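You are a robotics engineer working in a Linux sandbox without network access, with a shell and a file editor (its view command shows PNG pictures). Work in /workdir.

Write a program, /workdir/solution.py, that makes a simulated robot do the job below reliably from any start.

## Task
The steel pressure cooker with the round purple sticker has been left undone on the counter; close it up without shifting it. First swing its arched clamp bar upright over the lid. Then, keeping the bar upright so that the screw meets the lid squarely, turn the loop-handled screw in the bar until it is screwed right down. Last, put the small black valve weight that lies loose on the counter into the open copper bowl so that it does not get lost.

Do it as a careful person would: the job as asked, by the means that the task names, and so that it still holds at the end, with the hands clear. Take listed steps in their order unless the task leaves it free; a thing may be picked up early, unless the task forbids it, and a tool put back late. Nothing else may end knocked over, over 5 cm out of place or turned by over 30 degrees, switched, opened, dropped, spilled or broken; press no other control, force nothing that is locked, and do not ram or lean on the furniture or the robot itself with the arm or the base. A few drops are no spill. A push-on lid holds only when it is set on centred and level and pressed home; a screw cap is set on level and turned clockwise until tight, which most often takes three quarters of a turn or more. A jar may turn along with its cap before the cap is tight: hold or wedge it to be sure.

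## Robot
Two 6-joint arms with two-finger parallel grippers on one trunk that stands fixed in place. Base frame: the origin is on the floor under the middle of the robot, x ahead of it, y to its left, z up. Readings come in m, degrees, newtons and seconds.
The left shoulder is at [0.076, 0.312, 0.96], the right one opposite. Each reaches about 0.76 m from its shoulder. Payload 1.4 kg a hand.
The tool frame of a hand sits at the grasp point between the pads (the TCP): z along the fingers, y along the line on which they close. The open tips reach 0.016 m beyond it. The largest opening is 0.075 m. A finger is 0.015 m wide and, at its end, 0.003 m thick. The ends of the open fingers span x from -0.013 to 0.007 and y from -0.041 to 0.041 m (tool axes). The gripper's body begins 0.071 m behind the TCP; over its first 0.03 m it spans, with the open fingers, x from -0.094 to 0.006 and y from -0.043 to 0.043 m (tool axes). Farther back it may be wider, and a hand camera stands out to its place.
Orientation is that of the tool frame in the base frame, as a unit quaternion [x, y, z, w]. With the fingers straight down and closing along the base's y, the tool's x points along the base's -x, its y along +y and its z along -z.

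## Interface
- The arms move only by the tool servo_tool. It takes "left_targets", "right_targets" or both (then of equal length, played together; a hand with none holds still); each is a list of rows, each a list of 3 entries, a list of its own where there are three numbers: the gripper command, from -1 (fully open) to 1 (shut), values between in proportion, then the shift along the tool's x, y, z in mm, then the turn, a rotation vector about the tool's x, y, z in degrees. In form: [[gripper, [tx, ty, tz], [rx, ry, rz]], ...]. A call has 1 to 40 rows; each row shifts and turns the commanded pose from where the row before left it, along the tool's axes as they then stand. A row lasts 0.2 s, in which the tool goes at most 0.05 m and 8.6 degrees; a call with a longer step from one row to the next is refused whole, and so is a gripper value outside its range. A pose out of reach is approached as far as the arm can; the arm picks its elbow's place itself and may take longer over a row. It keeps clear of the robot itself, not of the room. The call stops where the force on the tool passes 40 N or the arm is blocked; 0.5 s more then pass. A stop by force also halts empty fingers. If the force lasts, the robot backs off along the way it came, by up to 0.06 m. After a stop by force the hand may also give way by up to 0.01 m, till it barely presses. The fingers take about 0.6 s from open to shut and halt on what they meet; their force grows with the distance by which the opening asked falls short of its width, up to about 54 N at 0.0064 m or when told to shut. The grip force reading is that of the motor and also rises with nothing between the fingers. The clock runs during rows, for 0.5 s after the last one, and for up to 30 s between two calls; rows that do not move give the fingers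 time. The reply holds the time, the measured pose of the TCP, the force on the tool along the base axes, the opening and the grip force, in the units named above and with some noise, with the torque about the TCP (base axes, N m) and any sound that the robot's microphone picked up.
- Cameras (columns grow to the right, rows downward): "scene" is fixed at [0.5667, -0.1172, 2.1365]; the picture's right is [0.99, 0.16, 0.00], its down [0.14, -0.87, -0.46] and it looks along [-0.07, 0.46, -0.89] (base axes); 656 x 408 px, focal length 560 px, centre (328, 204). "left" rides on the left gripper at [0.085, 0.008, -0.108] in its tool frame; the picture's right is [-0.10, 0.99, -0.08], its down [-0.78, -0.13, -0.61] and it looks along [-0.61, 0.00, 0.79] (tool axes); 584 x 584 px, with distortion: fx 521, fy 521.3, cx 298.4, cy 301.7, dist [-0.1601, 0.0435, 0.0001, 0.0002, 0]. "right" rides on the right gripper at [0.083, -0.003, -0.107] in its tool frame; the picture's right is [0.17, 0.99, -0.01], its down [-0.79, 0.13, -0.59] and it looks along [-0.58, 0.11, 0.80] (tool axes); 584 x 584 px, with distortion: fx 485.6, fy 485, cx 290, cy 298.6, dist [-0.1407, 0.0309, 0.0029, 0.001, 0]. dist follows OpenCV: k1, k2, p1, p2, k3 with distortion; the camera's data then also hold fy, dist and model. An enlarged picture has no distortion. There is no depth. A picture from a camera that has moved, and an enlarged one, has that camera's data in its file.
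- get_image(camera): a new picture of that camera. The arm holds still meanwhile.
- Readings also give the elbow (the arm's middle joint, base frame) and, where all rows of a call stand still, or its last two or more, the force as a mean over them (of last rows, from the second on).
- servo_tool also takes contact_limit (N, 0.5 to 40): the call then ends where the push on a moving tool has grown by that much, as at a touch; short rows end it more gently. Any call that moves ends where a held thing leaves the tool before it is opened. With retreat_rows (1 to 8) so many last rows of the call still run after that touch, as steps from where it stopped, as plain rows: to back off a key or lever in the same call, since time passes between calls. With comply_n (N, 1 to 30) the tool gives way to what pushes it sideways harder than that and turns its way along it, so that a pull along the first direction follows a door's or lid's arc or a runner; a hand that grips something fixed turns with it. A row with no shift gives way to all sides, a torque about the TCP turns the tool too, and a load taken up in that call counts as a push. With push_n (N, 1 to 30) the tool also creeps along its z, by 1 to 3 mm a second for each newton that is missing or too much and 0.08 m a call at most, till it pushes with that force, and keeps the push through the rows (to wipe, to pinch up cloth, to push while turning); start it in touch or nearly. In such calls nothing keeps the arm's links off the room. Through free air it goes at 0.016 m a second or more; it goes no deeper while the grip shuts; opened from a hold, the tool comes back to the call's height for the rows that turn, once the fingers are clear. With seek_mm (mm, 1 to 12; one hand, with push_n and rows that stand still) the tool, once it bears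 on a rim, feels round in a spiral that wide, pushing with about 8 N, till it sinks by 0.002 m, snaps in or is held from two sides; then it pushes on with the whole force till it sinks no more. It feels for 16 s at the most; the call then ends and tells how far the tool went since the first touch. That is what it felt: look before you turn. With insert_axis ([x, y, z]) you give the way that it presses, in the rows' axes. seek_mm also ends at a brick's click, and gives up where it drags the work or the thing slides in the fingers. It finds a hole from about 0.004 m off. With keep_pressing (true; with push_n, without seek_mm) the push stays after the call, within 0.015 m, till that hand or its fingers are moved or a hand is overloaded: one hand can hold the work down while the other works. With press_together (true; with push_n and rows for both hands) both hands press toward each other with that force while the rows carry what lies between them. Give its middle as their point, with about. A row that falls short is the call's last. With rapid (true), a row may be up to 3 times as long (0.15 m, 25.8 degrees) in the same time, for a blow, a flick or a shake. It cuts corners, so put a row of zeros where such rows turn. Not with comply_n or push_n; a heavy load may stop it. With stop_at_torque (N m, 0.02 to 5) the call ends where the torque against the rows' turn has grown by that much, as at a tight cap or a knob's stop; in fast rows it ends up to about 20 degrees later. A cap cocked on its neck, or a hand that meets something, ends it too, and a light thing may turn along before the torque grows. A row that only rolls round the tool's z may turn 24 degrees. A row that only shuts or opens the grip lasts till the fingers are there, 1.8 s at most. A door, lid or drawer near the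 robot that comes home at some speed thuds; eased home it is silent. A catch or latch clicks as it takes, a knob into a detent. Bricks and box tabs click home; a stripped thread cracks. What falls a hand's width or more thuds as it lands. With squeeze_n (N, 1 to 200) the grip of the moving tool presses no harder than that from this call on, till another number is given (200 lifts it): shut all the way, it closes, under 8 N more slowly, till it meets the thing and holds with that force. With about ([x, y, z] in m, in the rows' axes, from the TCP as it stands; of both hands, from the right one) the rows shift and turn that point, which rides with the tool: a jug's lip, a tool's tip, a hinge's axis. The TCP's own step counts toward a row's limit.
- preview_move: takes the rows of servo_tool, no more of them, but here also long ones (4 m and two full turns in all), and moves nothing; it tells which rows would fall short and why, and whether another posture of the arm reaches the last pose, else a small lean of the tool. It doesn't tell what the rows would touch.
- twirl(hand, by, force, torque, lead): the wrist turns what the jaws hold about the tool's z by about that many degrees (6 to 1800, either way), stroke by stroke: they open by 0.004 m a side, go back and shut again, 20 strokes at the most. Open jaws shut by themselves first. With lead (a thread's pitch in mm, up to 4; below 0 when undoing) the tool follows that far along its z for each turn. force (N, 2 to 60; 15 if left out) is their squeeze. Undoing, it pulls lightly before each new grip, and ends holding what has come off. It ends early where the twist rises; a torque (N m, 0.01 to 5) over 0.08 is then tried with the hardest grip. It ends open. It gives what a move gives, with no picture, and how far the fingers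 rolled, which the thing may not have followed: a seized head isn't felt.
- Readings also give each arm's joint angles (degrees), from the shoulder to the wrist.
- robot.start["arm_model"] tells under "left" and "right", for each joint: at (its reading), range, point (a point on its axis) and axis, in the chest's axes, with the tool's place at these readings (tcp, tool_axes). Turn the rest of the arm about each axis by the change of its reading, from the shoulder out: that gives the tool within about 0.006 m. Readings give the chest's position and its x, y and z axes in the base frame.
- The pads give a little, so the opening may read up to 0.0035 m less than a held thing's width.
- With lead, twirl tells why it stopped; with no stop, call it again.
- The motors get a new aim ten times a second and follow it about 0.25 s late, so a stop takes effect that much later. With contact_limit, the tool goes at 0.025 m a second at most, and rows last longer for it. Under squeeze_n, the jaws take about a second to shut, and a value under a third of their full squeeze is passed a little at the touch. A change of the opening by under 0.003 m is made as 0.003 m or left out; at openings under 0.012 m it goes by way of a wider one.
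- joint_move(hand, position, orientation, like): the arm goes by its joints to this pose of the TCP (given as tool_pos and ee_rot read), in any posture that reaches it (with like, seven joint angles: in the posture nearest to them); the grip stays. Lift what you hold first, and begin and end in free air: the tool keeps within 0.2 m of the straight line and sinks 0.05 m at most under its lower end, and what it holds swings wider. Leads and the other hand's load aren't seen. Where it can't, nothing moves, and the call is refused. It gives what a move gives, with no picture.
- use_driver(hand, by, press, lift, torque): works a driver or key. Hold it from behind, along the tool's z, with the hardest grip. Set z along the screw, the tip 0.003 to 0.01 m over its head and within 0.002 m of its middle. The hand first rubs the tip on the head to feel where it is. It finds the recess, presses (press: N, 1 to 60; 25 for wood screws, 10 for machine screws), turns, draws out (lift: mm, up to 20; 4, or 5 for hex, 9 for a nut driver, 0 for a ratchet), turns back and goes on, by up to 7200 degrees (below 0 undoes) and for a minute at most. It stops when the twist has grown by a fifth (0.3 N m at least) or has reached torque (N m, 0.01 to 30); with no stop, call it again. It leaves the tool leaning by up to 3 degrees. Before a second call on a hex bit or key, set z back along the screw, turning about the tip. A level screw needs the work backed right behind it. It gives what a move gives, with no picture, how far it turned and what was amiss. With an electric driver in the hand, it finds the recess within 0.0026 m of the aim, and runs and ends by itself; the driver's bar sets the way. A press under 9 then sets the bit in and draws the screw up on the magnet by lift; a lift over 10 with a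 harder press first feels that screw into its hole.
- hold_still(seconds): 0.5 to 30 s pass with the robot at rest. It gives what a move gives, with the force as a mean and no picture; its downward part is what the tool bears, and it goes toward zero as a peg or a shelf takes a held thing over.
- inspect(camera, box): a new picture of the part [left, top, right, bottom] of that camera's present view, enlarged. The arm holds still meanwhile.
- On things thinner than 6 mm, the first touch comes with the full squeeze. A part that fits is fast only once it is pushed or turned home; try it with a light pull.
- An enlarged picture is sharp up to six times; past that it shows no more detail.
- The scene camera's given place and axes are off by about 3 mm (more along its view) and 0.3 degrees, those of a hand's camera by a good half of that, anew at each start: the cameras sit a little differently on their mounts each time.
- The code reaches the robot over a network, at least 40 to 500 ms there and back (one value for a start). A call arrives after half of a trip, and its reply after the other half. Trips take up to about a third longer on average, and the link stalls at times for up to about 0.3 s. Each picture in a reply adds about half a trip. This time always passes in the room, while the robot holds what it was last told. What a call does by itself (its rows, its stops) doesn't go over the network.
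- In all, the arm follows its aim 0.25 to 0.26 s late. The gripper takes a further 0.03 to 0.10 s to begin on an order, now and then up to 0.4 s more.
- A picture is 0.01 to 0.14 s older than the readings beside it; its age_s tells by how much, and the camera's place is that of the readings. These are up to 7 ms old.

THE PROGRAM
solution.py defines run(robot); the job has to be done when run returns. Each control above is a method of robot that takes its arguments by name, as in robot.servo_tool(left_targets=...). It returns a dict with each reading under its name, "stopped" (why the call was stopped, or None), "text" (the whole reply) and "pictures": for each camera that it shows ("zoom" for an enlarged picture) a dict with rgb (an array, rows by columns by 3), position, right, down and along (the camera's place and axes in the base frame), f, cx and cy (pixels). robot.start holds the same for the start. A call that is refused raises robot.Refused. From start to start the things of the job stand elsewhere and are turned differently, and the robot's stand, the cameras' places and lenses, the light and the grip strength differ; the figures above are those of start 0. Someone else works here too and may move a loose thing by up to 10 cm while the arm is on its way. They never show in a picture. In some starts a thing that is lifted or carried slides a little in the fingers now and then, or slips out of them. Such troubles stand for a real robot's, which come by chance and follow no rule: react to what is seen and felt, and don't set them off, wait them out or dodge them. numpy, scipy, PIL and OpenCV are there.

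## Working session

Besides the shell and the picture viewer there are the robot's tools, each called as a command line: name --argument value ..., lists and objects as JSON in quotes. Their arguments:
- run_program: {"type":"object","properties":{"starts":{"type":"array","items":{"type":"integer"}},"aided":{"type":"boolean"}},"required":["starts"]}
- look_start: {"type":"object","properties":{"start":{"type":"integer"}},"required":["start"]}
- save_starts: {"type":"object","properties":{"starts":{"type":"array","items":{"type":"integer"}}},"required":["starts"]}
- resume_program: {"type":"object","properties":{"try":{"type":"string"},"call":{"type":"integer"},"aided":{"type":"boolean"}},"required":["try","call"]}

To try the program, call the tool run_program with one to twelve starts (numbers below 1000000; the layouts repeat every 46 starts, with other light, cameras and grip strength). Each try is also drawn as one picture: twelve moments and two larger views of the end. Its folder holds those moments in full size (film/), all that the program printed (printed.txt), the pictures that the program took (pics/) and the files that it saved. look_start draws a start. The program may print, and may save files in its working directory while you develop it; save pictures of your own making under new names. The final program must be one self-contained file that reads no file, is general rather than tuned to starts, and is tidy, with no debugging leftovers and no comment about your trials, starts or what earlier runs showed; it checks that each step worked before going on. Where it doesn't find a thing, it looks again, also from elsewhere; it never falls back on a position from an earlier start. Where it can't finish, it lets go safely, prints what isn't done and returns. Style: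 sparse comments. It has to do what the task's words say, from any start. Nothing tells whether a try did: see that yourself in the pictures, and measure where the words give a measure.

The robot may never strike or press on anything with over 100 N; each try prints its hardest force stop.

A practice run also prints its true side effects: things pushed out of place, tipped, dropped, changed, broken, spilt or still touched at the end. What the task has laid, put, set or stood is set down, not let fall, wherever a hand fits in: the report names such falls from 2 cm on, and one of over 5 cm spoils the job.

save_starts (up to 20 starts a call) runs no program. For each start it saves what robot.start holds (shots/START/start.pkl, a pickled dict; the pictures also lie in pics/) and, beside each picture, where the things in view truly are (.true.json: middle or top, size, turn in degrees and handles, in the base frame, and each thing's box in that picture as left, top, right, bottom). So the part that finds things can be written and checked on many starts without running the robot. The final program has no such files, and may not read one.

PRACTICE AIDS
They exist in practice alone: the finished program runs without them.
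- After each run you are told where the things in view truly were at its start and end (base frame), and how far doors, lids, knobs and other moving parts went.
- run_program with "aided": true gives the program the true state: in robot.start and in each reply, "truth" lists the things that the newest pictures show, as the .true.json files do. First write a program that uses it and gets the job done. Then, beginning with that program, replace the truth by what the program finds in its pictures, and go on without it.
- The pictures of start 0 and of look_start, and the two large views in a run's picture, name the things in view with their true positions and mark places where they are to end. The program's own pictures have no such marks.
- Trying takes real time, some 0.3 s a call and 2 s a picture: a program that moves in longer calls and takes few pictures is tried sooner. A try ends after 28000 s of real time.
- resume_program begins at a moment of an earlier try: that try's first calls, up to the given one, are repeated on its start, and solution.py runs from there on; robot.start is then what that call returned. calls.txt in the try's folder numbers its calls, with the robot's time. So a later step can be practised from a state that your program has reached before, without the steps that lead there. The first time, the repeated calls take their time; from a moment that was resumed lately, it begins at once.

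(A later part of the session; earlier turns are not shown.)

```bash
cd /workdir/dev; cat src/c_view.py src/d_model.py
```

```text
# ---------------------------------------------------------------- pictures

EDGE_LEVEL = 0.035


class View:
    """A pinhole picture with its edges. A hand's camera also knows the TCP that it rides on."""

    def __init__(self, rgb, eye, axes, focal, centre, tcp=None):
        self.rgb, self.eye, self.axes, self.focal, self.centre, self.tcp = rgb, eye, axes, focal, centre, tcp
        tones = cv2.GaussianBlur(np.log(rgb.astype(np.float32) + 25), (0, 0), 0.9)
        tones = tones @ np.float32([[0.33, 1, 0.5], [0.33, 0, -1], [0.33, -1, 0.5]])
        slope = (cv2.Sobel(tones, -1, 1, 0) + 1j * cv2.Sobel(tones, -1, 0, 1)) / 8
        self.edges = (slope**2).sum(-1).astype(np.complex64)
        self.clear = np.pad(np.ones(np.subtract(self.edges.shape, 6), bool), 3)

    @classmethod
    def of(cls, picture, tcp=None):
        rgb, focal, centre = np.asarray(picture["rgb"], np.uint8), picture["f"], (picture["cx"], picture["cy"])
        if "dist" in picture:
            lens = lens_matrix(focal, centre)
            lens[1, 1], focal, centre = picture["fy"], 0.65 * focal, 0.7 * np.array(centre)
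            maps = cv2.initUndistortRectifyMap(lens, np.array(picture["dist"], float), None, lens_matrix(focal, centre),
                                               [int(0.7 * n) for n in rgb.shape[1::-1]], cv2.CV_32FC1)
            rgb = cv2.remap(cv2.GaussianBlur(rgb, (0, 0), 0.6), *maps, cv2.INTER_LINEAR, borderMode=cv2.BORDER_REPLICATE)
        axes = np.column_stack([picture[key] for key in ("right", "down", "along")])
        return cls(rgb, np.array(picture["position"], float), axes, focal, centre, tcp)

    def from_above(self, middle, half_size, pixel):
        """The same picture as a camera would take it that looks straight down."""
        axes, focal = np.diag([1.0, -1, -1]), (self.eye[2] - middle[2]) / pixel
        centre = (np.array(half_size) - ((middle - self.eye) @ axes)[:2]) / pixel
        warp = lens_matrix(focal, centre) @ axes @ self.axes @ np.linalg.inv(lens_matrix(self.focal, self.centre))
        rgb = cv2.warpPerspective(self.rgb, warp, [int(2 * h / pixel) for h in half_size],
                                  flags=cv2.INTER_CUBIC, borderMode=cv2.BORDER_REPLICATE)
        return View(rgb, self.eye, axes, focal, centre)

    def place(self, error):
        """The camera's true place, given the shift and turn by which the hand's readings are off."""
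        if self.tcp is None or error is None:
            return self.eye, self.axes
        spin = turn(error[3:], 1)
        return self.tcp + error[:3] + spin @ (self.eye - self.tcp), spin @ self.axes

    def project(self, points, error=None):
        """Pixels, as column + 1j * row."""
        eye, axes = self.place(error)
        x, y, z = ((points - eye) @ axes).T
        return complex(*self.centre) + self.focal * (x + 1j * y) / np.maximum(z, 1e-3)

    def on_level(self, pixel, height, error=None):
        eye, axes = self.place(error)
        offset = (pixel - complex(*self.centre)) / self.focal
        ray = axes @ [offset.real, offset.imag, 1]
        return eye + ray * (height - eye[2]) / ray[2]

    def at(self, image, pixels):
        rows, columns = self.clear.shape
        return image[np.int32(np.clip(pixels.imag + 0.5, 0, rows - 1)), np.int32(np.clip(pixels.real + 0.5, 0, columns - 1))]

    def hide(self, points):
        pixels, mask = self.project(points), np.zeros(self.clear.shape, np.uint8)
        cv2.fillConvexPoly(mask, cv2.convexHull(np.int32(np.clip(np.c_[pixels.real, pixels.imag], -9e3, 9e3))), 1)
        self.clear &= cv2.dilate(mask, np.ones((11, 11))) == 0
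        self.edges *= self.clear

    def trace(self, model, error=None):
        """The model's outline in the picture, and its normals."""
        points, tangents, facing = model.outline(self.place(error)[0])
        pixels = self.project(points, error)
        along = self.project(points + 1e-4 * tangents, error) - pixels
        return pixels, 1j * along / (abs(along) + 1e-12), facing & self.at(self.clear, pixels)

    def contrast(self, pixels, normals, offsets):
        at = pixels[:, None] + normals[:, None] * offsets
        edges = cv2.remap(self.edges[..., None].view(np.float32), np.float32(at.real), np.float32(at.imag),
                          cv2.INTER_LINEAR).view(np.complex64)[..., 0]
        return np.maximum((edges * normals[:, None].conj()**2).real - 0.6 * abs(edges), 0) * 2.5

    def match(self, model, error=None):
        """How well an edge backs each point of the outline, from 0 to 1."""
        pixels, normals, shown = self.trace(model, error)
        return self.nearby_edges(pixels, normals, 1.2)[1] * shown, shown

    def nearby_edges(self, pixels, normals, width):
        offsets = np.linspace(-3, 3, 31) * width
        contrast = self.contrast(pixels, normals, offsets)
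        middle = contrast[:, 1:-1]
        peaks = (middle >= contrast[:, :-2]) & (middle > contrast[:, 2:])
        odds = peaks * middle / (middle + EDGE_LEVEL**2) * np.exp(-0.5 * (offsets[1:-1] / width)**2)
        return odds @ offsets[1:-1] / (odds.sum(1) + 1e-9), odds.max(1)

    def directions(self, blur):
        field = self.edges / (abs(self.edges) + EDGE_LEVEL**2)
        return cv2.GaussianBlur(field[..., None].view(np.float32), (0, 0), blur).view(np.complex64)[..., 0]

    def agreement(self, field, model, error=None):
        pixels, normals, shown = self.trace(model, error)
        return (self.at(field, pixels) / normals**2).real @ shown

    def best_shift(self, field, model, error, reach):
        """The shift in the picture, within reach pixels, that lays the outline along the most edges."""
        pixels, normals, shown = self.trace(model, error)
        padded, size = np.pad(field, reach), 2 * reach + 1
        score = np.zeros((reach + 1, reach + 1))
        for pixel, normal in zip(np.round(pixels[shown]), normals[shown].astype(np.complex64)):
            row, column = int(pixel.imag), int(pixel.real)
            score += (padded[row:row + size:2, column:column + size:2] / normal**2).real
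        row, column = np.unravel_index(score.argmax(), score.shape)
        return score.max(), complex(2 * column - reach, 2 * row - reach)

    def circles(self, radii, count):
        """The best round outlines, as (pixel, radius, roundness)."""
        field, scores = self.directions(0.5), []
        for radius in radii:
            span = np.arange(-int(radius) - 3, int(radius) + 4)
            grid = span + 1j * span[:, None]
            ring = np.exp(-(abs(grid) - radius)**2)
            ring = ring / ring.sum() * np.exp(2j * np.angle(grid))
            scores.append(cv2.filter2D(field.real, -1, ring.real) + cv2.filter2D(field.imag, -1, ring.imag))
        best, which = np.max(scores, 0), np.argmax(scores, 0)
        rows, columns = np.nonzero(best == cv2.dilate(best, np.ones((7, 7))))
        return [(columns[i] + 1j * rows[i], radii[which[rows[i], columns[i]]], best[rows[i], columns[i]])
                for i in np.argsort(-best[rows, columns])[:count]]


def lens_matrix(focal, centre):
    return np.array([[focal, 0, centre[0]], [0, focal, centre[1]], [0, 0, 1]], float)


def refine(model, spread, views, error=NO_ERROR, error_spread=NO_ERROR, likely_error=NO_ERROR):
    """Draw a model's outline onto the edges; the spreads tell how freely each number may change."""
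    first, spread = np.r_[model, likely_error], np.r_[spread, error_spread]
    steps = np.diag(spread)[spread > 0]
    change = (np.r_[model, error] - first)[spread > 0] / spread[spread > 0]

    def split(values):
        return type(model)(*values[:-6]), values[-6:]

    for width in (3, 2.5, 2, 2, 1.5, 1.5, 1, 1):
        values = first + change @ steps
        normal, pull = np.eye(len(steps)), -change
        for view in views:
            pixels, normals, shown = view.trace(*split(values))
            gaps, trust = view.nearby_edges(pixels, normals, width)
            slopes = np.array([((view.trace(*split(values + 0.01 * step))[0] - pixels) * normals.conj()).real * 100
                               for step in steps])
            weighted = slopes * trust * shown / (3 * width)**2
            normal, pull = normal + weighted @ slopes.T, pull + weighted @ gaps
        change = change + np.linalg.solve(normal, pull)
    return split(first + change @ steps)


def support(model, view, error=None):
    backed, shown = view.match(model, error)
    return backed.sum() / max(shown.sum(), 0.3 * len(shown))


def best_fit(models, spread, view, reach, keep=3):
    """The best of these guesses, each slid over the fixed camera's picture."""
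    field, ranked = view.directions(1.5), []
    for model in models:
        score, shift = view.best_shift(field, model, None, reach)
        middle = model.middle
        x, y, _ = view.on_level(view.project(middle) + shift, middle[2]) - middle
        ranked.append((score, model._replace(x=model.x + x, y=model.y + y)))
    fits = [refine(model, spread, [view])[0] for _, model in sorted(ranked)[-keep:]]
    return max(fits, key=lambda model: support(model, view))


def hand_error(model, view, likely, spread):
    """How far the hand's readings are off, from where its camera sees a thing whose place is known."""
    field, ranked = view.directions(1.5), []
    depth = (model.middle - view.eye) @ view.axes[:, 2]
    for draw in np.random.default_rng(0).normal(size=(60, 6)):
        error = likely + draw * spread
        for stage in range(2):
            if stage == 0:
                shift = view.project(model.middle, likely) - view.project(model.middle, error)
            else:
                score, shift = view.best_shift(field, model, error, int(3.5 * spread[0] * view.focal / depth))
            error[:3] -= view.axes @ [shift.real, shift.imag, 0] * depth / view.focal
        ranked.append((score, tuple(error)))
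    guesses = [likely] + [error for _, error in sorted(ranked)[-8:]]
    fits = [refine(model, np.zeros(len(model)), [view], error, spread, likely)[1] for error in guesses]
    return max(fits, key=lambda error: support(model, view, error) - 0.002 * length((error - likely) / spread)**2)


def ring(middle, radius, count=40):
    angles = np.arange(count) * 360 / count
    return middle + radius * heading(angles), heading(angles + 90), np.ones(count, bool)


def rod(knots, spacing=0.004):
    """Points and tangents along a rod in the y-z plane; a knot is y, z and the half widths in and across that plane."""
    rows = resample(np.c_[np.zeros(len(knots)), knots], spacing)
    return np.c_[(rows[1:] + rows[:-1]) / 2, unit(np.diff(rows[:, :3], axis=0))]


def rod_outline(rods, origin, frame, scale, eye):
    middle, tangents = origin + scale * rods[:, :3] @ frame.T, rods[:, 5:] @ frame.T
    aside = np.cross(tangents, unit(middle - eye))
    facing, aside = length(aside) > 0.35, unit(aside)
    across = (aside @ frame[:, 0])**2
    aside *= scale * np.sqrt(rods[:, 3]**2 * (1 - across) + rods[:, 4]**2 * across)[:, None]
    return np.r_[middle + aside, middle - aside], np.r_[tangents, tangents], np.r_[facing, facing]


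def joined(*outlines):
    return [np.concatenate(parts) for parts in zip(*outlines)]


# ---------------------------------------------------------------- the cooker's shape
# Lengths are in m at scale 1, from the middle of the hinge, with the screw right down.

BAR = [(0, 0.1136, 0.012, 0.0106), (0.02, 0.1091, 0.0111, 0.0096), (0.04, 0.1002, 0.0093, 0.0084),
       (0.06, 0.0888, 0.0075, 0.0065), (0.082, 0.0728, 0.0061, 0.0052)]
STRAP = [(0.0862, -0.012, 0.0017, 0.0078), (0.0867, 0.081, 0.0017, 0.0078)]
LOOP = [(0.009, 0.1436), (0.0184, 0.1435), (0.032, 0.146), (0.0406, 0.1531), (0.0406, 0.161), (0.0356, 0.1689),
        (0.0248, 0.173), (0.012, 0.1721), (0, 0.1717)]
SIZES = [0.0045, 0.0045, 0.0045, 0.0042, 0.0619, 0.0521, 0.0109, 0.0713]
LOOP_HEIGHT, BOSS_HEIGHT, HINGE_HEIGHT, COUNTER_HEIGHT = 0.158, 0.144, 0.0924, 0.9
THREAD_PITCH, SHUT_ANGLE = 0.00496, 8


def mirrored(rods):
    return np.r_[rods, rods * [1, -1, 1, 1, 1, 1, -1, 1]]


def shape():
    global YOKE_RODS, SCREW_RODS
    YOKE_RODS = mirrored(np.r_[rod(BAR)[1:], rod(STRAP, 0.006)])
    SCREW_RODS = mirrored(rod([(y, z, SIZES[0], SIZES[1]) for y, z in LOOP], 0.0028))
shape()


class Cooker(NamedTuple):
    """The bar tilts toward yaw; the loop is turned anticlockwise from the bar and lifted by the thread."""
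    x: float
    y: float
    rise: float
    scale: float
    yaw: float
    tilt: float
    loop: float
    lift: float

    @property
    def hinge(self):
        return np.array([self.x, self.y, self.counter + HINGE_HEIGHT * self.scale])

    @property
    def counter(self):
        return COUNTER_HEIGHT * self.scale + self.rise

    @property
    def middle(self):
        return self.point(0.13, self.tilt)

    def frame(self, tilt):
        return turn(UP, self.yaw) @ turn(Y, tilt)

    def point(self, height, tilt=0):
        return self.hinge + self.scale * height * self.frame(tilt)[:, 2]

    @property
    def unscrewed(self):
        """Degrees still to turn: the lift tells the half turns, the loop's angle the rest."""
        roughly = 360 * self.lift / THREAD_PITCH
        return roughly + wrap(self.loop - SHUT_ANGLE - roughly, 180)

    def pot_clearance(self, points):
        local = (points - self.hinge) / self.scale
        radius, height = length(local[:, :2]), local[:, 2]
        return self.scale * np.maximum(radius - np.interp(height, [0, 0.04], [0.08, 0.064]),
                                       height - np.interp(radius, [0.04, 0.064], [0.085, 0.055])).min()

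    def clearance(self, points):
        local = (points - self.hinge) @ self.frame(self.tilt) / self.scale
        loop = (SCREW_RODS[::3, :3] + self.lift * UP) @ turn(UP, -self.loop)
        return min(self.pot_clearance(points), cdist(local, np.r_[YOKE_RODS[::2, :3], loop]).min() - 0.01)

    def outline(self, eye):
        frame = self.frame(self.tilt)
        heights = np.r_[np.linspace(0.127, 0.136 + self.lift, 9), np.linspace(0.083, 0.097, 5)]
        spindle = np.array([(0, 0, z, SIZES[2], SIZES[2], 0, 0, 1) for z in heights])
        rim, tangents, _ = ring(self.point(SIZES[5]), SIZES[4] * self.scale, 70)
        facing = np.sum(unit(eye - rim) * (UP + 0.5 * np.cross(tangents, UP)), axis=1) > 0
        return joined(
            rod_outline(SCREW_RODS, self.point(self.lift, self.tilt), frame @ turn(UP, self.loop), self.scale, eye),
            rod_outline(np.r_[spindle, YOKE_RODS], self.hinge, frame, self.scale, eye),
            (rim, tangents, facing), ring(self.point(SIZES[7]), SIZES[6] * self.scale, 14))


def through_disc(points, eye, middle, radius):
    crossing = points + (eye - points) * ((middle[2] - points[:, 2]) / (eye[2] - points[:, 2]))[:, None]
    return length(crossing - middle) < radius


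class Weight(NamedTuple):
    x: float
    y: float
    floor: float
    scale: float

    def point(self, height):
        return np.array([self.x, self.y, self.floor + height * self.scale])

    @property
    def middle(self):
        return self.point(0.012)

    def outline(self, eye):
        parts = [ring(self.point(0.019), 0.0088 * self.scale, 24)]
        for height, radius, lean in ((0.013, 0.0105, 0.3), (0, 0.0077, 0)):
            points, tangents, _ = ring(self.point(height), radius * self.scale)
            facing = np.sum((eye - points) * (np.cross(tangents, UP) + lean * UP), axis=1) > 0
            parts.append((points, tangents, facing))
        aside = 0.0077 * self.scale * unit(np.cross(UP, eye - self.middle))
        stem = np.array([self.point(h) + sign * aside for h in np.linspace(0.001, 0.011, 7) for sign in (1, -1)])
        points, tangents, facing = joined(*parts, (stem, np.tile(UP, (14, 1)), np.ones(14, bool)))
        below = points[:, 2] < self.middle[2]
        return points, tangents, facing & ~(below & through_disc(points, eye, self.point(0.013), 0.0105 * self.scale))


class Bowl(NamedTuple):
    """The rim is a little oval, by stretch along x and by shear along the diagonal."""
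    x: float
    y: float
    floor: float
    scale: float
    stretch: float = 0.0
    shear: float = 0.0

    @property
    def middle(self):
        return np.array([self.x, self.y, self.floor + 0.049 * self.scale])

    def headroom(self, points, margin):
        """How far these points may sink before they come within margin of the bowl or the counter."""
        radii = self.scale * np.array([0.039, 0.048, 0.055, 0.06, 0.061]) + margin * np.array([-1, -1, -1, 1, 1])
        heights = self.scale * np.interp(length((points - self.middle)[:, :2]), radii, [0.002, 0.016, 0.05, 0.05, 0])
        return (points[:, 2] - self.floor - heights - margin).min()

    def outline(self, eye):
        base, tangents, _ = ring(self.middle - 0.047 * self.scale * UP, 0.0415 * self.scale, 60)
        points, tangents, facing = joined(ring(self.middle, 0.058 * self.scale, 90),
                                          (base, tangents, through_disc(base, eye, self.middle, 0.054 * self.scale)))
        oval = np.array([[self.stretch, self.shear, 0], [self.shear, -self.stretch, 0], [0, 0, 0]])
        return points + (points - self.middle) @ oval, tangents, facing
```

```bash
cd /workdir/dev; cat src/e_find.py src/f_plan.py
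```

```text
# ---------------------------------------------------------------- finding things

WORKPLACE, WORKPLACE_SIZE = (0.58, 0.1), (0.42, 0.95)


def cooker_guesses(scene):
    top = scene.from_above(np.r_[WORKPLACE, 1.04], WORKPLACE_SIZE, 0.002)
    field, lid_height, guesses = top.directions(1), COUNTER_HEIGHT + HINGE_HEIGHT + SIZES[5], []
    for pixel, radius, _ in top.circles(np.arange(24, 39, 0.7), 14):
        scale = radius * top.eye[2] / (top.focal * SIZES[4] + radius * lid_height)
        x, y, _ = top.on_level(pixel, lid_height * scale)
        models = [Cooker(x, y, 0, scale, yaw, tilt, 135, 0.013) for yaw in range(0, 360, 4) for tilt in (70, 0)]
        guesses.append(best_fit(sorted(models, key=lambda m: top.agreement(field, m))[-8:],
                                Cooker(0.01, 0.01, 0, 0.04, 4, 3, 20, 0), top, 4))
    return sorted(guesses, key=lambda model: -support(model, top))


def posed(cooker, view):
    """The cooker as it stands in this picture, searched for near its last known place."""
    cooker = best_fit([cooker._replace(tilt=tilt, yaw=cooker.yaw + more)
                       for tilt in (cooker.tilt, 0, 3, 6, 9, 12, 16, 22, 30, 40, 50, 60, 70) for more in (-6, -3, 0, 3, 6)],
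                      COOKER_SPREAD, view, 20)
    return best_fit([cooker._replace(loop=cooker.loop + more) for more in range(-90, 90, 5)], COOKER_SPREAD, view, 0, 4)


def bowl_guesses(scene, cooker):
    level = Bowl(*WORKPLACE, cooker.counter, cooker.scale)
    top = scene.from_above(level.middle, WORKPLACE_SIZE, 0.002)
    guesses = []
    for pixel, _, _ in top.circles(cooker.scale * np.array([28, 29, 30]), 25):
        x, y, _ = top.on_level(pixel, level.middle[2])
        guesses.append(refine(level._replace(x=x, y=y), BOWL_SPREAD, [top])[0])
    return sorted(guesses, key=lambda bowl: -bowl_likeness(bowl, top))


BOWL_SPREAD = Bowl(0.01, 0.01, 0, 0, 0.02, 0.02)


def bowl_likeness(bowl, view):
    wall = np.vstack([ring(bowl.middle, r * bowl.scale)[0] for r in (0.02, 0.035, 0.05)])
    red, green, blue = np.log(view.at(view.rgb, view.project(wall)) + 10.0).T
    return support(bowl, view) * np.clip(np.median(red - green) / 0.4, 0, 1)


def tones_around(view, middle, radii):
    return np.log(np.array([view.at(view.rgb, view.project(ring(middle, r)[0])) for r in radii]) + 15.0)


def hue(tones):
    return tones - tones.mean(-1, keepdims=True)


def weight_guesses(scene, cooker):
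    """Round spots of the weight's size with the counter's colour all around, likeliest first."""
    level = Weight(*WORKPLACE, cooker.counter, cooker.scale)
    wood = np.median(hue(tones_around(scene, cooker.point(-HINGE_HEIGHT), (0.13, 0.15, 0.17))), (0, 1))
    top, ranked = scene.from_above(level.point(0.016), WORKPLACE_SIZE, 0.0015), []
    for pixel, _, roundness in top.circles(cooker.scale * np.array([5.8, 6.5, 7.2]), 150):
        x, y, _ = top.on_level(pixel, level.point(0.016)[2])
        spot = level._replace(x=x, y=y)
        ground = hue(tones_around(top, spot.point(0.016), (0.018, 0.024, 0.03)))
        on_wood = np.exp(-(length(ground - wood) / 0.2)**2).mean()
        if scene.at(scene.clear, scene.project(spot.middle)):
            ranked.append((roundness * on_wood * (0.5 + np.clip(darkness(spot, top), 0, 0.5)), spot))
    return sorted(ranked, reverse=True)


def darkness(weight, view):
    """How much darker than the ground the head's flank is; glare may make its top look bright."""
    light = tones_around(view, weight.point(0.016), weight.scale * np.r_[0.007:0.0115:0.0005, 0.018]).max(-1)
    return np.median(light[-1]) - np.percentile(light[:-1].min(0), 60)


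# ---------------------------------------------------------------- planning

STAND_OFF = 0.085
PUSH_GAP = 0.006
PUSH_RADIUS = 0.029
STROKE_END = 140
WEDGE = turn(Y, 15)


def swing_pose(cooker, height, tilt, way, slant):
    """The fingers hold the screw at this height, coming from the given way, slant degrees off its axis."""
    axes = cooker.frame(tilt) @ attitude(way, 90 - slant)
    return cooker.point(height, tilt) - 0.005 * axes[:, 2], axes


def approach(pose):
    return [pose, backed_off(pose, STAND_OFF)]


def swing_options(side, cooker, usable):
    """Holds on the boss (in the loop's plane) and on the spindle (across it), cheapest first."""
    straight = bearing(cooker.hinge - arm_root(side)) - cooker.yaw
    options = []
    for on_boss in (True, False):
        height = BOSS_HEIGHT + cooker.lift - (0 if on_boss else 0.019)
        ways = cooker.loop + np.array([0, 180]) + (90 if on_boss else 0)
        slants = range(-30, 91, 10) if on_boss else range(60, 101, 10)
        starts = [s for s in product(ways, range(-36, 37, 12), slants)
                  if usable(approach(swing_pose(cooker, height, cooker.tilt, s[0] + s[1], s[2])))]
        ends = [e for e in product(range(-45, 46, 5), range(60, 111, 3))
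                if usable([swing_pose(cooker, height, 0, straight + e[0], e[1])])]
        for (way, skew, slant), (yaw, last_slant) in product(starts, ends):
            twist, slip = wrap(straight + yaw - way - skew), last_slant - slant
            cost = abs(twist) + 0.5 * abs(slip) + 0.02 * yaw**2
            if on_boss and skew + twist < 30:
                cost += 0.1 * skew**2
            elif not on_boss and abs(skew + twist) < 40:
                cost += 0.02 * (skew**2 + (skew + twist)**2 + (slant - 90)**2)
            else:
                continue
            options.append((cost, height, way + skew, twist, slant, slip))
    return sorted(options)


def plan_swing(arm, cooker):
    """The cost of the best hold, the opening that it needs, and the hand's pose for each tilt of the bar."""
    for spare, margin, room, penalty in ((0.018, 10, 0.022, 0), (0.01, 7, 0.014, 20), (0.003, 4, 0.007, 50),
                                         (-0.015, 2, 0.007, 100)):
        def usable(poses):
            bodies = (pos + BODY @ axes.T for pos, axes in poses)
            return arm.reaches(poses, spare, margin) and all(
                min(cooker.pot_clearance(body), body[:, 2].min() - cooker.counter) > room for body in bodies)

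        for cost, height, way, twist, slant, slip in swing_options(arm.side, cooker, usable)[:600]:
            def pose_at(seen, tilt):
                done = 1 - tilt / cooker.tilt
                return swing_pose(seen, height, tilt, way + done * twist, slant + done * slip)

            if usable([pose_at(cooker, tilt) for tilt in np.linspace(0, cooker.tilt, 12)]):
                return cost + penalty, 0.07 if height > BOSS_HEIGHT + cooker.lift - 0.01 else 0.028, pose_at
    return np.inf, None, None


def stroke_point(angle, radius):
    """The fingertip's place (ahead, left) on its clockwise way round the screw; 0 degrees is nearest the robot."""
    if angle < -20:
        return np.array([np.interp(angle, [-60, -20], [-0.015, -0.94 * radius]),
                         radius * (1.3 * np.radians(angle + 20) - 0.34)])
    return radius * heading(180 - angle)[:2]


def push_pose(cooker, axes, point):
    ahead = turn(UP, bearing(axes @ WEDGE[:, 2]))
    return cooker.point(LOOP_HEIGHT + cooker.lift) + ahead[:, :2] @ point - axes @ TIP, axes


def plan_push(arm, cooker):
    """Tool axes whose pushes on the loop press the bar against its stop, with their cost."""
    points = [stroke_point(angle, PUSH_RADIUS * cooker.scale) for angle in (STROKE_END, 90, -70)]
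    upright = cooker._replace(tilt=0)

    def axes_for(skew, pitch, roll):
        return attitude(cooker.yaw + 180 - skew, pitch, roll) @ WEDGE.T

    def cost(skew, pitch, roll):
        poses = [push_pose(cooker, axes_for(skew, pitch, roll), point) for point in points]
        room = min(upright.clearance(pos - cooker.lift * UP + BODY @ axes.T) for pos, axes in poses)
        return (max(arm.strain(pose) for pose in poses) + shortfall(room, 0.02, 0.005)
                + ((skew - 38) / 15)**2 + ((pitch - 8) / 12)**2 + ((roll + 60) / 20)**2)

    value, best = cheapest(cost, range(-30, 51, 20), (-12, 0, 12), (-60, -80))
    return value, axes_for(*best)


HOLD = np.array([0, 0, 0.006])
PICK_GAP, RELEASE_GAP = 0.044, 0.032


def crowding(cooker, side, pose, gap):
    return shortfall(min(cooker.clearance(pose[0] + hand_points(gap)[::2] @ pose[1].T),
                         cooker.clearance(arm_points(side, pose)) - 0.035), 0.028, 0.004)


def plan_release(arm, bowl, cooker):
    """The pose that holds the weight lowest in the bowl, with its cost."""
    points = np.r_[hand_points(RELEASE_GAP) - HOLD, BALL * 0.009]
    straight = bearing(bowl.middle - arm_root(arm.side))

    def pose_for(yaw, pitch, roll, offset):
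        axes, spot = attitude(straight + yaw, pitch, roll), bowl.middle + offset * bowl.scale * heading(straight)
        return spot - bowl.headroom(spot + points @ axes.T, 0.002) * UP - axes @ HOLD, axes

    def cost(yaw, pitch, roll, offset):
        pos, axes = pose = pose_for(yaw, pitch, roll, offset)
        fall = (pos + axes @ HOLD)[2] - bowl.floor - 0.013
        return (arm.strain(pose) + crowding(cooker, arm.side, pose, RELEASE_GAP) + (fall / 0.006)**2
                + (offset / 0.024)**6 + (roll / 20)**2 + (yaw / 40)**2 + ((pitch - 60) / 40)**2)

    value, best = cheapest(cost, (0, -25, 25), range(10, 71, 6), (0, -35, 35), (-0.025, 0))
    return value, pose_for(*best)


def plan_pick(arm, weight, bowl, cooker, release):
    """The pose that pinches the weight, as level and as like the pose of release as may be, with its cost."""
    fingers, body = finger_points(0.03) - HOLD, BODY - HOLD
    straight = bearing(weight.middle - arm_root(arm.side))

    def pose_for(yaw, pitch, roll):
        axes = attitude(straight + yaw, pitch, roll)
        low = min(bowl.headroom(weight.middle + fingers @ axes.T, 0), bowl.headroom(weight.middle + body @ axes.T, 0.007))
        return weight.middle - min(low, 0) * UP - axes @ HOLD, axes

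    def cost(yaw, pitch, roll):
        pos, axes = pose = pose_for(yaw, pitch, roll)
        high = (pos + axes @ HOLD - weight.middle)[2]
        return (arm.strain(pose) + arm.strain(hover(pose))
                + max(crowding(cooker, arm.side, p, PICK_GAP) for p in (pose, hover(pose)))
                + (high / 0.003)**2 + (axes[2, 1] / 0.25)**2 + (yaw / 40)**2 + length(axes[2] - release[1][2])**2)

    value, best = cheapest(cost, (0, -15, 15, -40, 40), range(20, 71, 10), range(-75, 76, 15))
    return value, pose_for(*best)


def hover(pose, part=1.0):
    return raised(backed_off(pose, 0.04 * part), 0.035 * part)
```

```bash
cd /workdir/dev; cat src/g_job.py src/z_spy.py
```

```text
# ---------------------------------------------------------------- the job

COOKER_SPREAD = Cooker(0.01, 0.01, 0, 0, 4, 4, 10, 0.0005)
WEIGHT_SPREAD = Weight(0.005, 0.005, 0, 0)
UPRIGHT = 11
SHUT = 4


class Job:
    def __init__(self, robot):
        self.robot = robot
        self.arms = [Arm(robot, side) for side in SIDES]
        self.scene = View.of(robot.start["pictures"]["scene"])
        self.cooker = self.bowl = self.busy = None

    # ---- looking

    def overview(self):
        self.scene = View.of(self.robot.get_image(camera="scene")["pictures"]["scene"])
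        return self.scene

    def zoom(self, middle, radius):
        pixel = self.scene.project(middle)
        half = radius * self.scene.focal / ((middle - self.scene.eye) @ self.scene.axes[:, 2])
        centre = np.clip([pixel.real, pixel.imag], half, np.subtract(self.scene.clear.shape[::-1], half))
        box = [int(edge) for edge in np.r_[centre - half, centre + half]]
        return View.of(self.robot.inspect(camera="scene", box=box)["pictures"]["zoom"])

    def hand_view(self, arm):
        pos, axes = arm.reading
        view = View.of(self.robot.get_image(camera=arm.side)["pictures"][arm.side], pos)
        for part in np.split(finger_points(arm.gap), 2) + [PALM[::2]]:
            view.hide(pos + part @ axes.T)
        return view

    def align(self, arm, model, least=0.3):
        """Learn the hand's error from its view of a known thing; tells whether it saw the thing there."""
        view = self.hand_view(arm)
        error = hand_error(model, view, arm.error, arm.doubt * ERROR_SPREAD)
        if support(model, view, error) < least:
            return None
        arm.error, arm.doubt = error, 0.4
        return view

    def find_cooker(self):
        for guess in cooker_guesses(self.overview())[:3]:
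            view = self.zoom(guess.point(0.06, guess.tilt), 0.16)
            spread = COOKER_SPREAD._replace(scale=0.03, lift=0.003)
            cooker = best_fit([guess._replace(scale=guess.scale + more) for more in np.arange(-0.03, 0.031, 0.01)],
                              spread, view, 12)
            cooker = best_fit([posed(cooker, view)._replace(lift=lift) for lift in np.arange(0, 0.016, 0.002)],
                              spread, view, 0)
            if support(cooker, view) > 0.42:
                self.cooker = cooker
                return
        raise Failed("the cooker is not in sight")

    def watch(self, arm=None):
        """Bring the cooker's state up to date, and with it the error of the hand that is near it."""
        view = self.zoom(self.cooker.point(0.08, self.cooker.tilt), 0.145)
        cooker = posed(self.cooker, view)
        if support(cooker, view) < 0.27:
            raise Failed("the cooker is not where it was")
        self.cooker = cooker
        if arm:
            close = self.align(arm, cooker, 0.25)
            if close is None:
                raise Failed("the hand's camera does not see the screw")
            views, spread = [view, close], COOKER_SPREAD._replace(lift=0.002)
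            fits = [refine(cooker._replace(lift=cooker.lift + turns * THREAD_PITCH), spread, views,
                           arm.error, arm.doubt * ERROR_SPREAD, arm.error) for turns in (0, -0.5, 0.5, -1, 1)]
            self.cooker, arm.error = max(fits, key=lambda fit: sum(support(fit[0], v, fit[1]) for v in views))

    def find_bowl(self):
        for guess in bowl_guesses(self.overview(), self.cooker)[:3]:
            view = self.zoom(guess.middle, 0.12)
            bowl = best_fit([guess], BOWL_SPREAD, view, 10)
            if bowl_likeness(bowl, view) > 0.35:
                self.bowl = bowl
                return view
        raise Failed("the bowl is not in sight")

    def find_weight(self):
        for likeness, guess in weight_guesses(self.overview(), self.cooker)[:8]:
            if min(length(guess.middle - arm_root(side)) for side in SIDES) < 0.8 and likeness > 0.2:
                view = self.zoom(guess.middle, 0.09)
                weight = best_fit([guess], WEIGHT_SPREAD, view, 8)
                if darkness(weight, view) > 0.4 and support(weight, view) > 0.35:
                    return weight
        raise Failed("the weight is not in sight")

    # ---- moving

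    def room(self, arm, pose):
        hand = pose[0] + hand_points(arm.gap)[::3] @ pose[1].T
        return min(self.cooker.clearance(hand), self.cooker.clearance(arm_points(arm.side, pose)) - 0.035,
                   self.bowl.headroom(hand, 0) if self.bowl else hand[:, 2].min() - self.cooker.counter)

    def travel(self, arm, pose):
        """Go by the joints, along the roomiest of a few routes."""
        if self.busy not in (None, arm):
            self.fold(self.busy)
        ends = arm.aim, arm.as_read(pose)
        first, last, *over = (solve_arm(arm.side, *nearest_pose(arm.side, *raised(end, height)))[0]
                              for height in (0, 0.09) for end in ends)
        folded = [np.r_[joints[0], FOLDED] for joints in (first, last)]
        routes = [[arm.truly(p) for p in joint_route(arm.side, [first, *out, *middle, *back, last])]
                  for out, middle, back in product(([], over[:1]), ([], folded[:1], folded), ([], over[1:]))]
        self.busy, arm.lead, arm.doubt = arm, np.zeros(3), 1.0
        arm.follow(min(routes, key=lambda route: sum(1 + shortfall(self.room(arm, p), 0.06, 0.012)**2 for p in route)))

    def fold(self, arm):
        swing = solve_arm(arm.side, *arm.aim)[0][0]
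        self.travel(arm, arm.truly(place_arm(arm.side, np.r_[swing, FOLDED])[0]))
        self.busy = None

    def raise_arms(self):
        for arm in self.arms:
            joints = solve_arm(arm.side, *arm.aim)[0]
            arm.follow(joint_route(arm.side, [joints, joints - [0, 20, 0, 0, 0, 0], np.r_[joints[0], FOLDED]]))

    # ---- the bar

    def swing_bar(self):
        planned = self.cooker
        (_, opening, pose_at), arm = min(((plan_swing(arm, planned), arm) for arm in self.arms), key=lambda p: p[0][0])
        if pose_at is None:
            raise Failed("the bar is out of reach")
        arm.jaws(opening)
        self.travel(arm, backed_off(pose_at(planned, planned.tilt), STAND_OFF))
        self.watch(arm)
        if length(self.cooker.middle - planned.middle) > 0.015:
            raise Failed("the cooker has been moved")
        for distance in (STAND_OFF, 0.055, 0.028, 0):
            arm.settle(backed_off(pose_at(self.cooker, self.cooker.tilt), distance))
            if 0 < distance < STAND_OFF:
                self.align(arm, self.cooker)
        try:
            arm.jaws(0, squeeze=5)
            for goal in (9, 2, 0, -1):
                if arm.gap < 0.004:
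                    raise Failed("the screw is not between the fingers")
                if self.cooker.tilt < 1.5:
                    break
                tilts = np.linspace(self.cooker.tilt, goal, max(2, int((self.cooker.tilt - goal) / 6) + 2))
                slipped = arm.pose[0] - pose_at(self.cooker, tilts[0])[0] if goal < 9 else 0
                arm.track([(pos + slipped, axes) for pos, axes in (pose_at(self.cooker, tilt) for tilt in tilts[1:])])
                self.cooker = self.cooker._replace(tilt=goal)
                self.watch()
        finally:
            arm.jaws(opening)
            arm.track([backed_off(arm.pose, distance) for distance in (0.01, 0.03, 0.06, 0.09)], 0.01)

    # ---- the screw

    def turn_screw(self):
        (_, axes), arm = min(((plan_push(arm, self.cooker), arm) for arm in self.arms), key=lambda p: p[0][0])
        arm.jaws(PUSH_GAP)
        self.travel(arm, push_pose(self.cooker, axes, (-0.095, 0)))
        self.watch(arm)
        axes = plan_push(arm, self.cooker)[1]
        for _ in range(12):
            arm.settle(push_pose(self.cooker, axes, (-0.065, 0)), 0.015)
            self.watch(arm)
            if self.cooker.tilt > UPRIGHT:
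                raise Failed("the bar has fallen back")
            if self.cooker.unscrewed < SHUT:
                return
            self.stroke(arm, axes)
        raise Failed("the screw does not go down")

    def stroke(self, arm, axes):
        """Push one end of the loop round by up to half a turn; the last degrees go in small steps, by sight."""
        radius = PUSH_RADIUS * self.cooker.scale

        def move(points, step=0.006):
            arm.track([push_pose(self.cooker, axes, point) for point in points], step)

        def push(start, end, turned):
            move([stroke_point(a, radius) for a in np.linspace(start, end, int((end - start) / 20) + 2)[1:]])
            self.cooker = self.cooker._replace(loop=self.cooker.loop - turned,
                                               lift=self.cooker.lift - turned * THREAD_PITCH / 360)

        loop_end = (bearing(axes @ WEDGE[:, 2]) + 90 - self.cooker.yaw - self.cooker.loop + 58) % 180 - 58
        tip = loop_end - np.interp(loop_end, [-20, 30, 70], [38, 45, 32])
        entry = stroke_point(tip, radius)
        move([(-0.065, entry[1]), (-0.05, entry[1]), entry], 0.012)
        shut_at = loop_end + self.cooker.unscrewed
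        end = np.clip(shut_at - 30, tip, STROKE_END)
        try:
            push(tip, end, max(0, end + 5 - loop_end))
            while shut_at < STROKE_END + 30 and end < STROKE_END:
                self.watch(arm)
                if self.cooker.unscrewed < SHUT / 2:
                    break
                step = np.clip(0.7 * self.cooker.unscrewed, 4, 30)
                push(end, end + step, step)
                end += step
        finally:
            arm.lead = np.zeros(3)
            clear = stroke_point(end - 25, radius + 0.003)
            move([clear, (-0.065, clear[1])], 0.01)

    def close_cooker(self):
        self.find_cooker()
        self.find_bowl()
        if self.cooker.tilt > UPRIGHT:
            self.swing_bar()
            self.watch()
        if self.cooker.tilt > UPRIGHT:
            raise Failed("the bar does not stay upright")
        self.turn_screw()

    # ---- the weight

    def pick(self, arm, weight, pose):
        arm.jaws(PICK_GAP)
        self.travel(arm, hover(pose, 1.3))
        for part in (0.7, 0.3, 0):
            if self.align(arm, weight) is None and part > 0.5:
                raise Failed("the weight is not where it was")
            arm.settle(hover(pose, part))
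        arm.jaws(0, squeeze=20)
        arm.follow([hover(pose, 0.3), raised(hover(pose), 0.03)], 0.012)
        if arm.gap < 0.01:
            raise Failed("the weight is not between the fingers")

    def place(self, arm):
        pose = plan_release(arm, self.bowl, self.cooker)[1]
        above = self.bowl.middle[2] + 0.045 - pose[0][2]
        self.travel(arm, raised(backed_off(pose, 0.03), above))
        if self.align(arm, self.bowl) is None:
            raise Failed("the bowl is not where it was")
        pose = plan_release(arm, self.bowl, self.cooker)[1]
        above = self.bowl.middle[2] + 0.03 - pose[0][2]
        arm.settle(raised(pose, above))
        arm.track([raised(pose, part * above) for part in (0.6, 0.3)])
        arm.settle(pose)
        arm.jaws(RELEASE_GAP)
        arm.track([raised(pose, 0.01), raised(pose, above)], 0.008)

    def stow_weight(self):
        if self.busy:
            self.fold(self.busy)
        self.find_bowl()
        weight = self.find_weight()
        plans = []
        for arm in self.arms:
            release_cost, release = plan_release(arm, self.bowl, self.cooker)
            pick_cost, pose = plan_pick(arm, weight, self.bowl, self.cooker, release)
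            plans.append((release_cost + pick_cost, arm, pose))
        _, arm, pose = min(plans, key=lambda plan: plan[0])
        self.pick(arm, weight, pose)
        self.place(arm)
        self.fold(arm)
        self.find_bowl()


def run(robot):
    job = Job(robot)
    job.raise_arms()
    for step in (job.close_cooker, job.stow_weight):
        for _ in range(2):
            try:
                step()
                break
            except Failed as trouble:
                print("FAILED", trouble)
                if job.busy:
                    job.fold(job.busy)


import pickle, time as _time, sys as _sys
LOG=open('log.txt','w')
def log(*a): print(*a,file=LOG,flush=True)
def r1(v,k=1000): return np.round(np.array(v)*k).astype(int).tolist()
class Spy:
    def __init__(s,robot):
        s.r=robot; s.start=robot.start; s.Refused=robot.Refused; s.th={}; s.pics=[]; s.n=0; s.stack=[]; s.job=None; s.t=0; s.note(robot.start); s.c0=s.cooker()
    def note(s,r):
        for t in r.get('truth',[]):
            for k in ('yoke','clamp screw','pressure cooker valve','copper weighing'):
                if t['name'].startswith(k): s.th[k.replace(' weighing','')]=t
        s.t=r.get('time',s.t)
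        if 'left_tool_pos' in r: s.reading={k:v for k,v in r.items() if k.endswith(('tool_pos','ee_rot','gap'))}
        for k,p in r.get('pictures',{}).items():
            j=s.job
            s.pics.append(dict(tag='/'.join(s.stack),n=s.n,name=k,cam=p,truth=dict(s.th),reading=s.reading,cooker=j and j.cooker and tuple(j.cooker),bowl=j and j.bowl and tuple(j.bowl),arms=j and {a.side:(a.error,a.doubt,a.gap) for a in j.arms}))
    def __getattr__(s,n):
        def f(**kw):
            r=getattr(s.r,n)(**kw); s.n+=1; s.note(r)
            if r.get('stopped') or 'out of reach' in r['text']: t=r['stopped'] or r['text'][r['text'].index('out of reach'):][:200]; print('STOP',s.n,s.stack,t[:130]); log('STOP',t)
            return r
        return f
    def cooker(s):
        if 'yoke' not in s.th or 'clamp screw' not in s.th: return None
        y,sc=s.th['yoke'],s.th['clamp screw']; piv=np.array(y['pivot']); lift=0.0141*sc['now']/1023; S=length(np.array(sc['centre'])-piv)/(0.1574+lift)
        return Cooker(piv[0],piv[1],piv[2]-0.9924*S,S,bearing(y['axis'])-90,y['now'],8+sc['now'],lift)
    def txt(s):
        c=s.cooker()
        return '%.0f/%.0f/%.0fmm/%.0f'%(c.tilt,c.loop-8,length(c.hinge-s.c0.hinge)*1000,wrap(c.yaw-s.c0.yaw)) if c else ''
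def _wrap(name):
    old=getattr(Job,name)
    def f(self,*a,**k):
        S=self.robot; S.job=self; S.stack.append(name); out='EXC'
        try: out=old(self,*a,**k); return out
        except Failed as e: out='FAILED '+str(e); raise
        finally:
            S.stack.pop(); c=self.cooker; arm=a[0] if a and isinstance(a[0],Arm) else None; t=''
            if name in('watch','find_cooker') and c: t='seen %.1f/%.0f(lift%+.0f) S%.3f true %s'%(c.tilt,c.unscrewed,360*c.lift/THREAD_PITCH-c.unscrewed,c.scale,S.txt())
            if name in('watch','align') and arm: t+=' err %s %s gap %.1f'%(r1(arm.error[:3]),r1(arm.error[3:],10),arm.gap*1000)
            if name in('watch','align','find_cooker','find_bowl','find_weight'): t+=' sup %.2f'%LAST[0]
            if name=='align': S.pics[-1].update(model=(type(a[1]).__name__,tuple(a[1])),result=arm.error); t+=' '+type(a[1]).__name__+(' UNSEEN' if out is None else '')
            if name=='find_weight' and isinstance(out,Weight): t+=' %s true %s'%(r1(out.middle),S.th.get('pressure cooker valve',{}).get('centre'))
            if name in('travel','pick','place'): t+=' %s %s gap %.1f'%(arm.side,r1(solve_arm(arm.side,*arm.reading)[0],1),arm.gap*1000)
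            if name=='stroke': t+=' skew %.0f'%wrap(c.yaw+180-bearing(a[1]@WEDGE[:,2]))
            log(' '*len(S.stack)+name,S.n,t,out if isinstance(out,str) else '')
            if name=='watch' and S.stack[-1:] in(['turn_screw'],['close_cooker']): print(S.txt() or '%.0f/%.0f'%(c.tilt,c.unscrewed),end=' ')
    setattr(Job,name,f)
for _n in list(vars(Job)):
    if not _n.startswith('_') and _n not in('room','zoom','overview','hand_view') and callable(getattr(Job,_n)): _wrap(_n)
LAST=[0]; _support=support
def support(*a): LAST[0]=_support(*a); return LAST[0]
_track=Arm.track; TRACK=[]
def _tr(self,poses,*a,**k):
    for p in poses: _track(self,[p],*a,**k); TRACK.append((self.robot.n,'/'.join(self.robot.stack),p,self.pose,self.lead,self.gap))
Arm.track=_tr
_run=run
def run(robot):
    S=Spy(robot)
    try: _run(S)
    finally:
        pickle.dump(S.pics,open('data.pkl','wb')); pickle.dump(TRACK,open('track.pkl','wb')); print('END',S.txt(),'cpu %.0f'%_time.process_time())
```

```bash
cd /workdir; ls runs | tail; cat runs/014_start14/log.txt | cut -c1-170
```

```text
011_start1
012_start14
012_start15
012_start44
012_start9
013_start15
013_start9
014_start14
014_start15
014_start9
raise_arms 2  
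 find_cooker 4 seen 70.4/1023(lift-46) S0.937 true 70/1023/0mm/0 sup 0.72 
 find_bowl 6  sup 0.72 
  travel 8  right [54, 32, 119, -67, 137, -42] gap 70.0 
   align 10  err [3, 2, 1] [-9, 2, 1] gap 70.0 sup 0.50 Cooker 
  watch 10 seen 70.4/1023(lift-58) S0.937 true 70/1023/0mm/0 err [4, 2, 0] [-9, 2, 2] gap 70.0 sup 0.49 
  align 16  err [3, 4, 0] [-9, 0, 4] gap 70.0 sup 0.46 Cooker 
  align 18  err [3, 4, 0] [-10, 1, 5] gap 70.0 sup 0.51 Cooker 
  watch 32 seen 10.9/1021(lift-62) S0.937 true 11/1022/1mm/2 sup 0.44 
  watch 35 seen 2.2/1023(lift-66) S0.937 true 2/1022/1mm/2 sup 0.44 
  watch 37 seen -0.1/1021(lift-59) S0.937 true -0/1022/1mm/2 sup 0.47 
 swing_bar 42  
 watch 43 seen -0.1/1022(lift-60) S0.937 true 0/1022/1mm/2 sup 0.65 
    travel 45  right [20, -45, 110, 50, 90, 0] gap 70.3 
   fold 45  
  travel 46  left [11, 26, 97, -32, 66, 59] gap 5.6 
   align 48  err [-11, 1, 13] [-5, -16, 1] gap 5.6 sup 0.65 Cooker 
  watch 48 seen -0.2/1022(lift+35) S0.937 true 0/1022/1mm/2 err [-12, 2, 13] [-9, -16, 0] gap 5.6 sup 0.46 
   align 52  err [-14, 1, 12] [-9, -16, -1] gap 5.6 sup 0.64 Cooker 
  watch 52 seen -0.3/1022(lift+68) S0.937 true 0/1022/1mm/2 err [-16, 2, 12] [-9, -16, -2] gap 5.6 sup 0.42 
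  stroke 61  skew 36 
   align 65  err [-16, 2, 12] [-9, -15, -1] gap 5.6 sup 0.54 Cooker 
  watch 65 seen 0.2/1150(lift+6) S0.937 true 0/969/1mm/2 err [-17, 1, 12] [-9, -14, 1] gap 5.6 sup 0.51 
  stroke 81  skew 36 
   align 85  err [-18, 2, 12] [-10, -15, 2] gap 5.6 sup 0.58 Cooker 
  watch 85 seen 0.4/793(lift+14) S0.937 true 0/793/1mm/2 err [-18, 2, 12] [-9, -15, 4] gap 5.6 sup 0.59 
  stroke 101  skew 36 
   align 105  err [-17, 2, 11] [-11, -15, 4] gap 5.6 sup 0.55 Cooker 
  watch 105 seen 0.0/432(lift+66) S0.937 true 0/612/1mm/2 err [-17, 2, 11] [-11, -15, 5] gap 5.6 sup 0.53 
  stroke 121  skew 36 
   align 124  err [-16, 3, 11] [-12, -16, -1] gap 5.6 sup 0.53 Cooker 
  watch 124 seen 0.3/436(lift-70) S0.937 true 0/436/1mm/2 err [-16, 3, 11] [-12, -17, -3] gap 5.6 sup 0.52 
  stroke 140  skew 36 
   align 145  err [-15, 2, 11] [-12, -17, -5] gap 5.6 sup 0.54 Cooker 
  watch 145 seen 0.7/257(lift-29) S0.937 true 0/256/1mm/2 err [-14, 2, 12] [-10, -16, -6] gap 5.6 sup 0.53 
  stroke 161  skew 36 
   align 164  err [-13, 2, 12] [-11, -14, -4] gap 5.6 sup 0.46 Cooker 
  watch 164 seen 0.2/78(lift-25) S0.937 true 0/78/1mm/2 err [-13, 2, 12] [-12, -13, -3] gap 5.6 sup 0.44 
    align 174  err [-16, -4, 12] [-8, -13, -1] gap 5.6 sup 0.64 Cooker 
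   watch 174 seen 0.3/13(lift-60) S0.937 true -0/13/1mm/2 err [-16, -4, 12] [-6, -11, 2] gap 5.6 sup 0.50 
    align 177  err [-17, -5, 11] [-5, -11, 4] gap 5.6 sup 0.65 Cooker 
   watch 177 seen 0.3/4(lift-53) S0.937 true -0/5/1mm/2 err [-17, -5, 11] [-5, -11, 6] gap 5.6 sup 0.50 
    align 180  err [-17, -5, 11] [-6, -10, 6] gap 5.6 sup 0.65 Cooker 
   watch 180 seen 0.3/-1(lift-53) S0.937 true -0/0/1mm/1 err [-17, -5, 11] [-5, -10, 7] gap 5.6 sup 0.52 
  stroke 182  skew 36 
   align 185  err [-15, -4, 12] [-5, -13, 8] gap 5.6 sup 0.61 Cooker 
  watch 185 seen 0.3/-2(lift-30) S0.937 true 0/0/1mm/1 err [-16, -3, 12] [-6, -14, 8] gap 5.6 sup 0.47 
 turn_screw 185  
close_cooker 185  
  travel 186  left [13, -45, 110, 49, 90, 0] gap 5.6 
 fold 186  
 find_bowl 188  sup 0.70 
 find_weight 190  sup 0.83 [554, 142, 855] true [0.556, 0.141, 0.848] 
  travel 192  left [16, 18, 108, 6, 89, -1] gap 43.6 
  align 193  err [-10, 1, 13] [0, -18, 11] gap 43.6 sup 0.76 Weight 
  align 197  err [-10, 1, 13] [0, -18, 11] gap 43.6 sup 0.08 Weight UNSEEN 
  align 200  err [-10, 1, 13] [0, -18, 11] gap 43.6 sup 0.15 Weight UNSEEN 
 pick 203  left [17, 20, 104, 8, 88, -1] gap 0.0 FAILED the weight is not between the fingers
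stow_weight 203  FAILED the weight is not between the fingers
 travel 204  left [18, -45, 110, 49, 91, 0] gap 0.0 
fold 204  
 find_bowl 206  sup 0.71 
 find_weight 208  sup 0.82 [577, 225, 855] true [0.58, 0.224, 0.848] 
  travel 210  left [8, 17, 108, 6, 89, -1] gap 43.6 
  align 211  err [-10, -2, 13] [0, -18, 10] gap 43.6 sup 0.80 Weight 
  align 214  err [-10, -2, 12] [1, -17, 10] gap 43.6 sup 0.84 Weight 
  align 216  err [-11, -2, 12] [1, -17, 10] gap 43.6 sup 0.76 Weight 
 pick 219  left [7, 21, 102, 9, 88, -1] gap 17.2 
  travel 220  left [8, 58, 48, 12, 89, -1] gap 17.2 
  align 221  err [-8, -1, 9] [0, -20, 11] gap 17.2 sup 0.63 Bowl 
 place 233  left [8, 72, 25, 20, 89, 0] gap 32.0 
  travel 234  left [8, -46, 111, 49, 90, 0] gap 32.0 
 fold 234  
 find_bowl 236  sup 0.68 
stow_weight 236  
```

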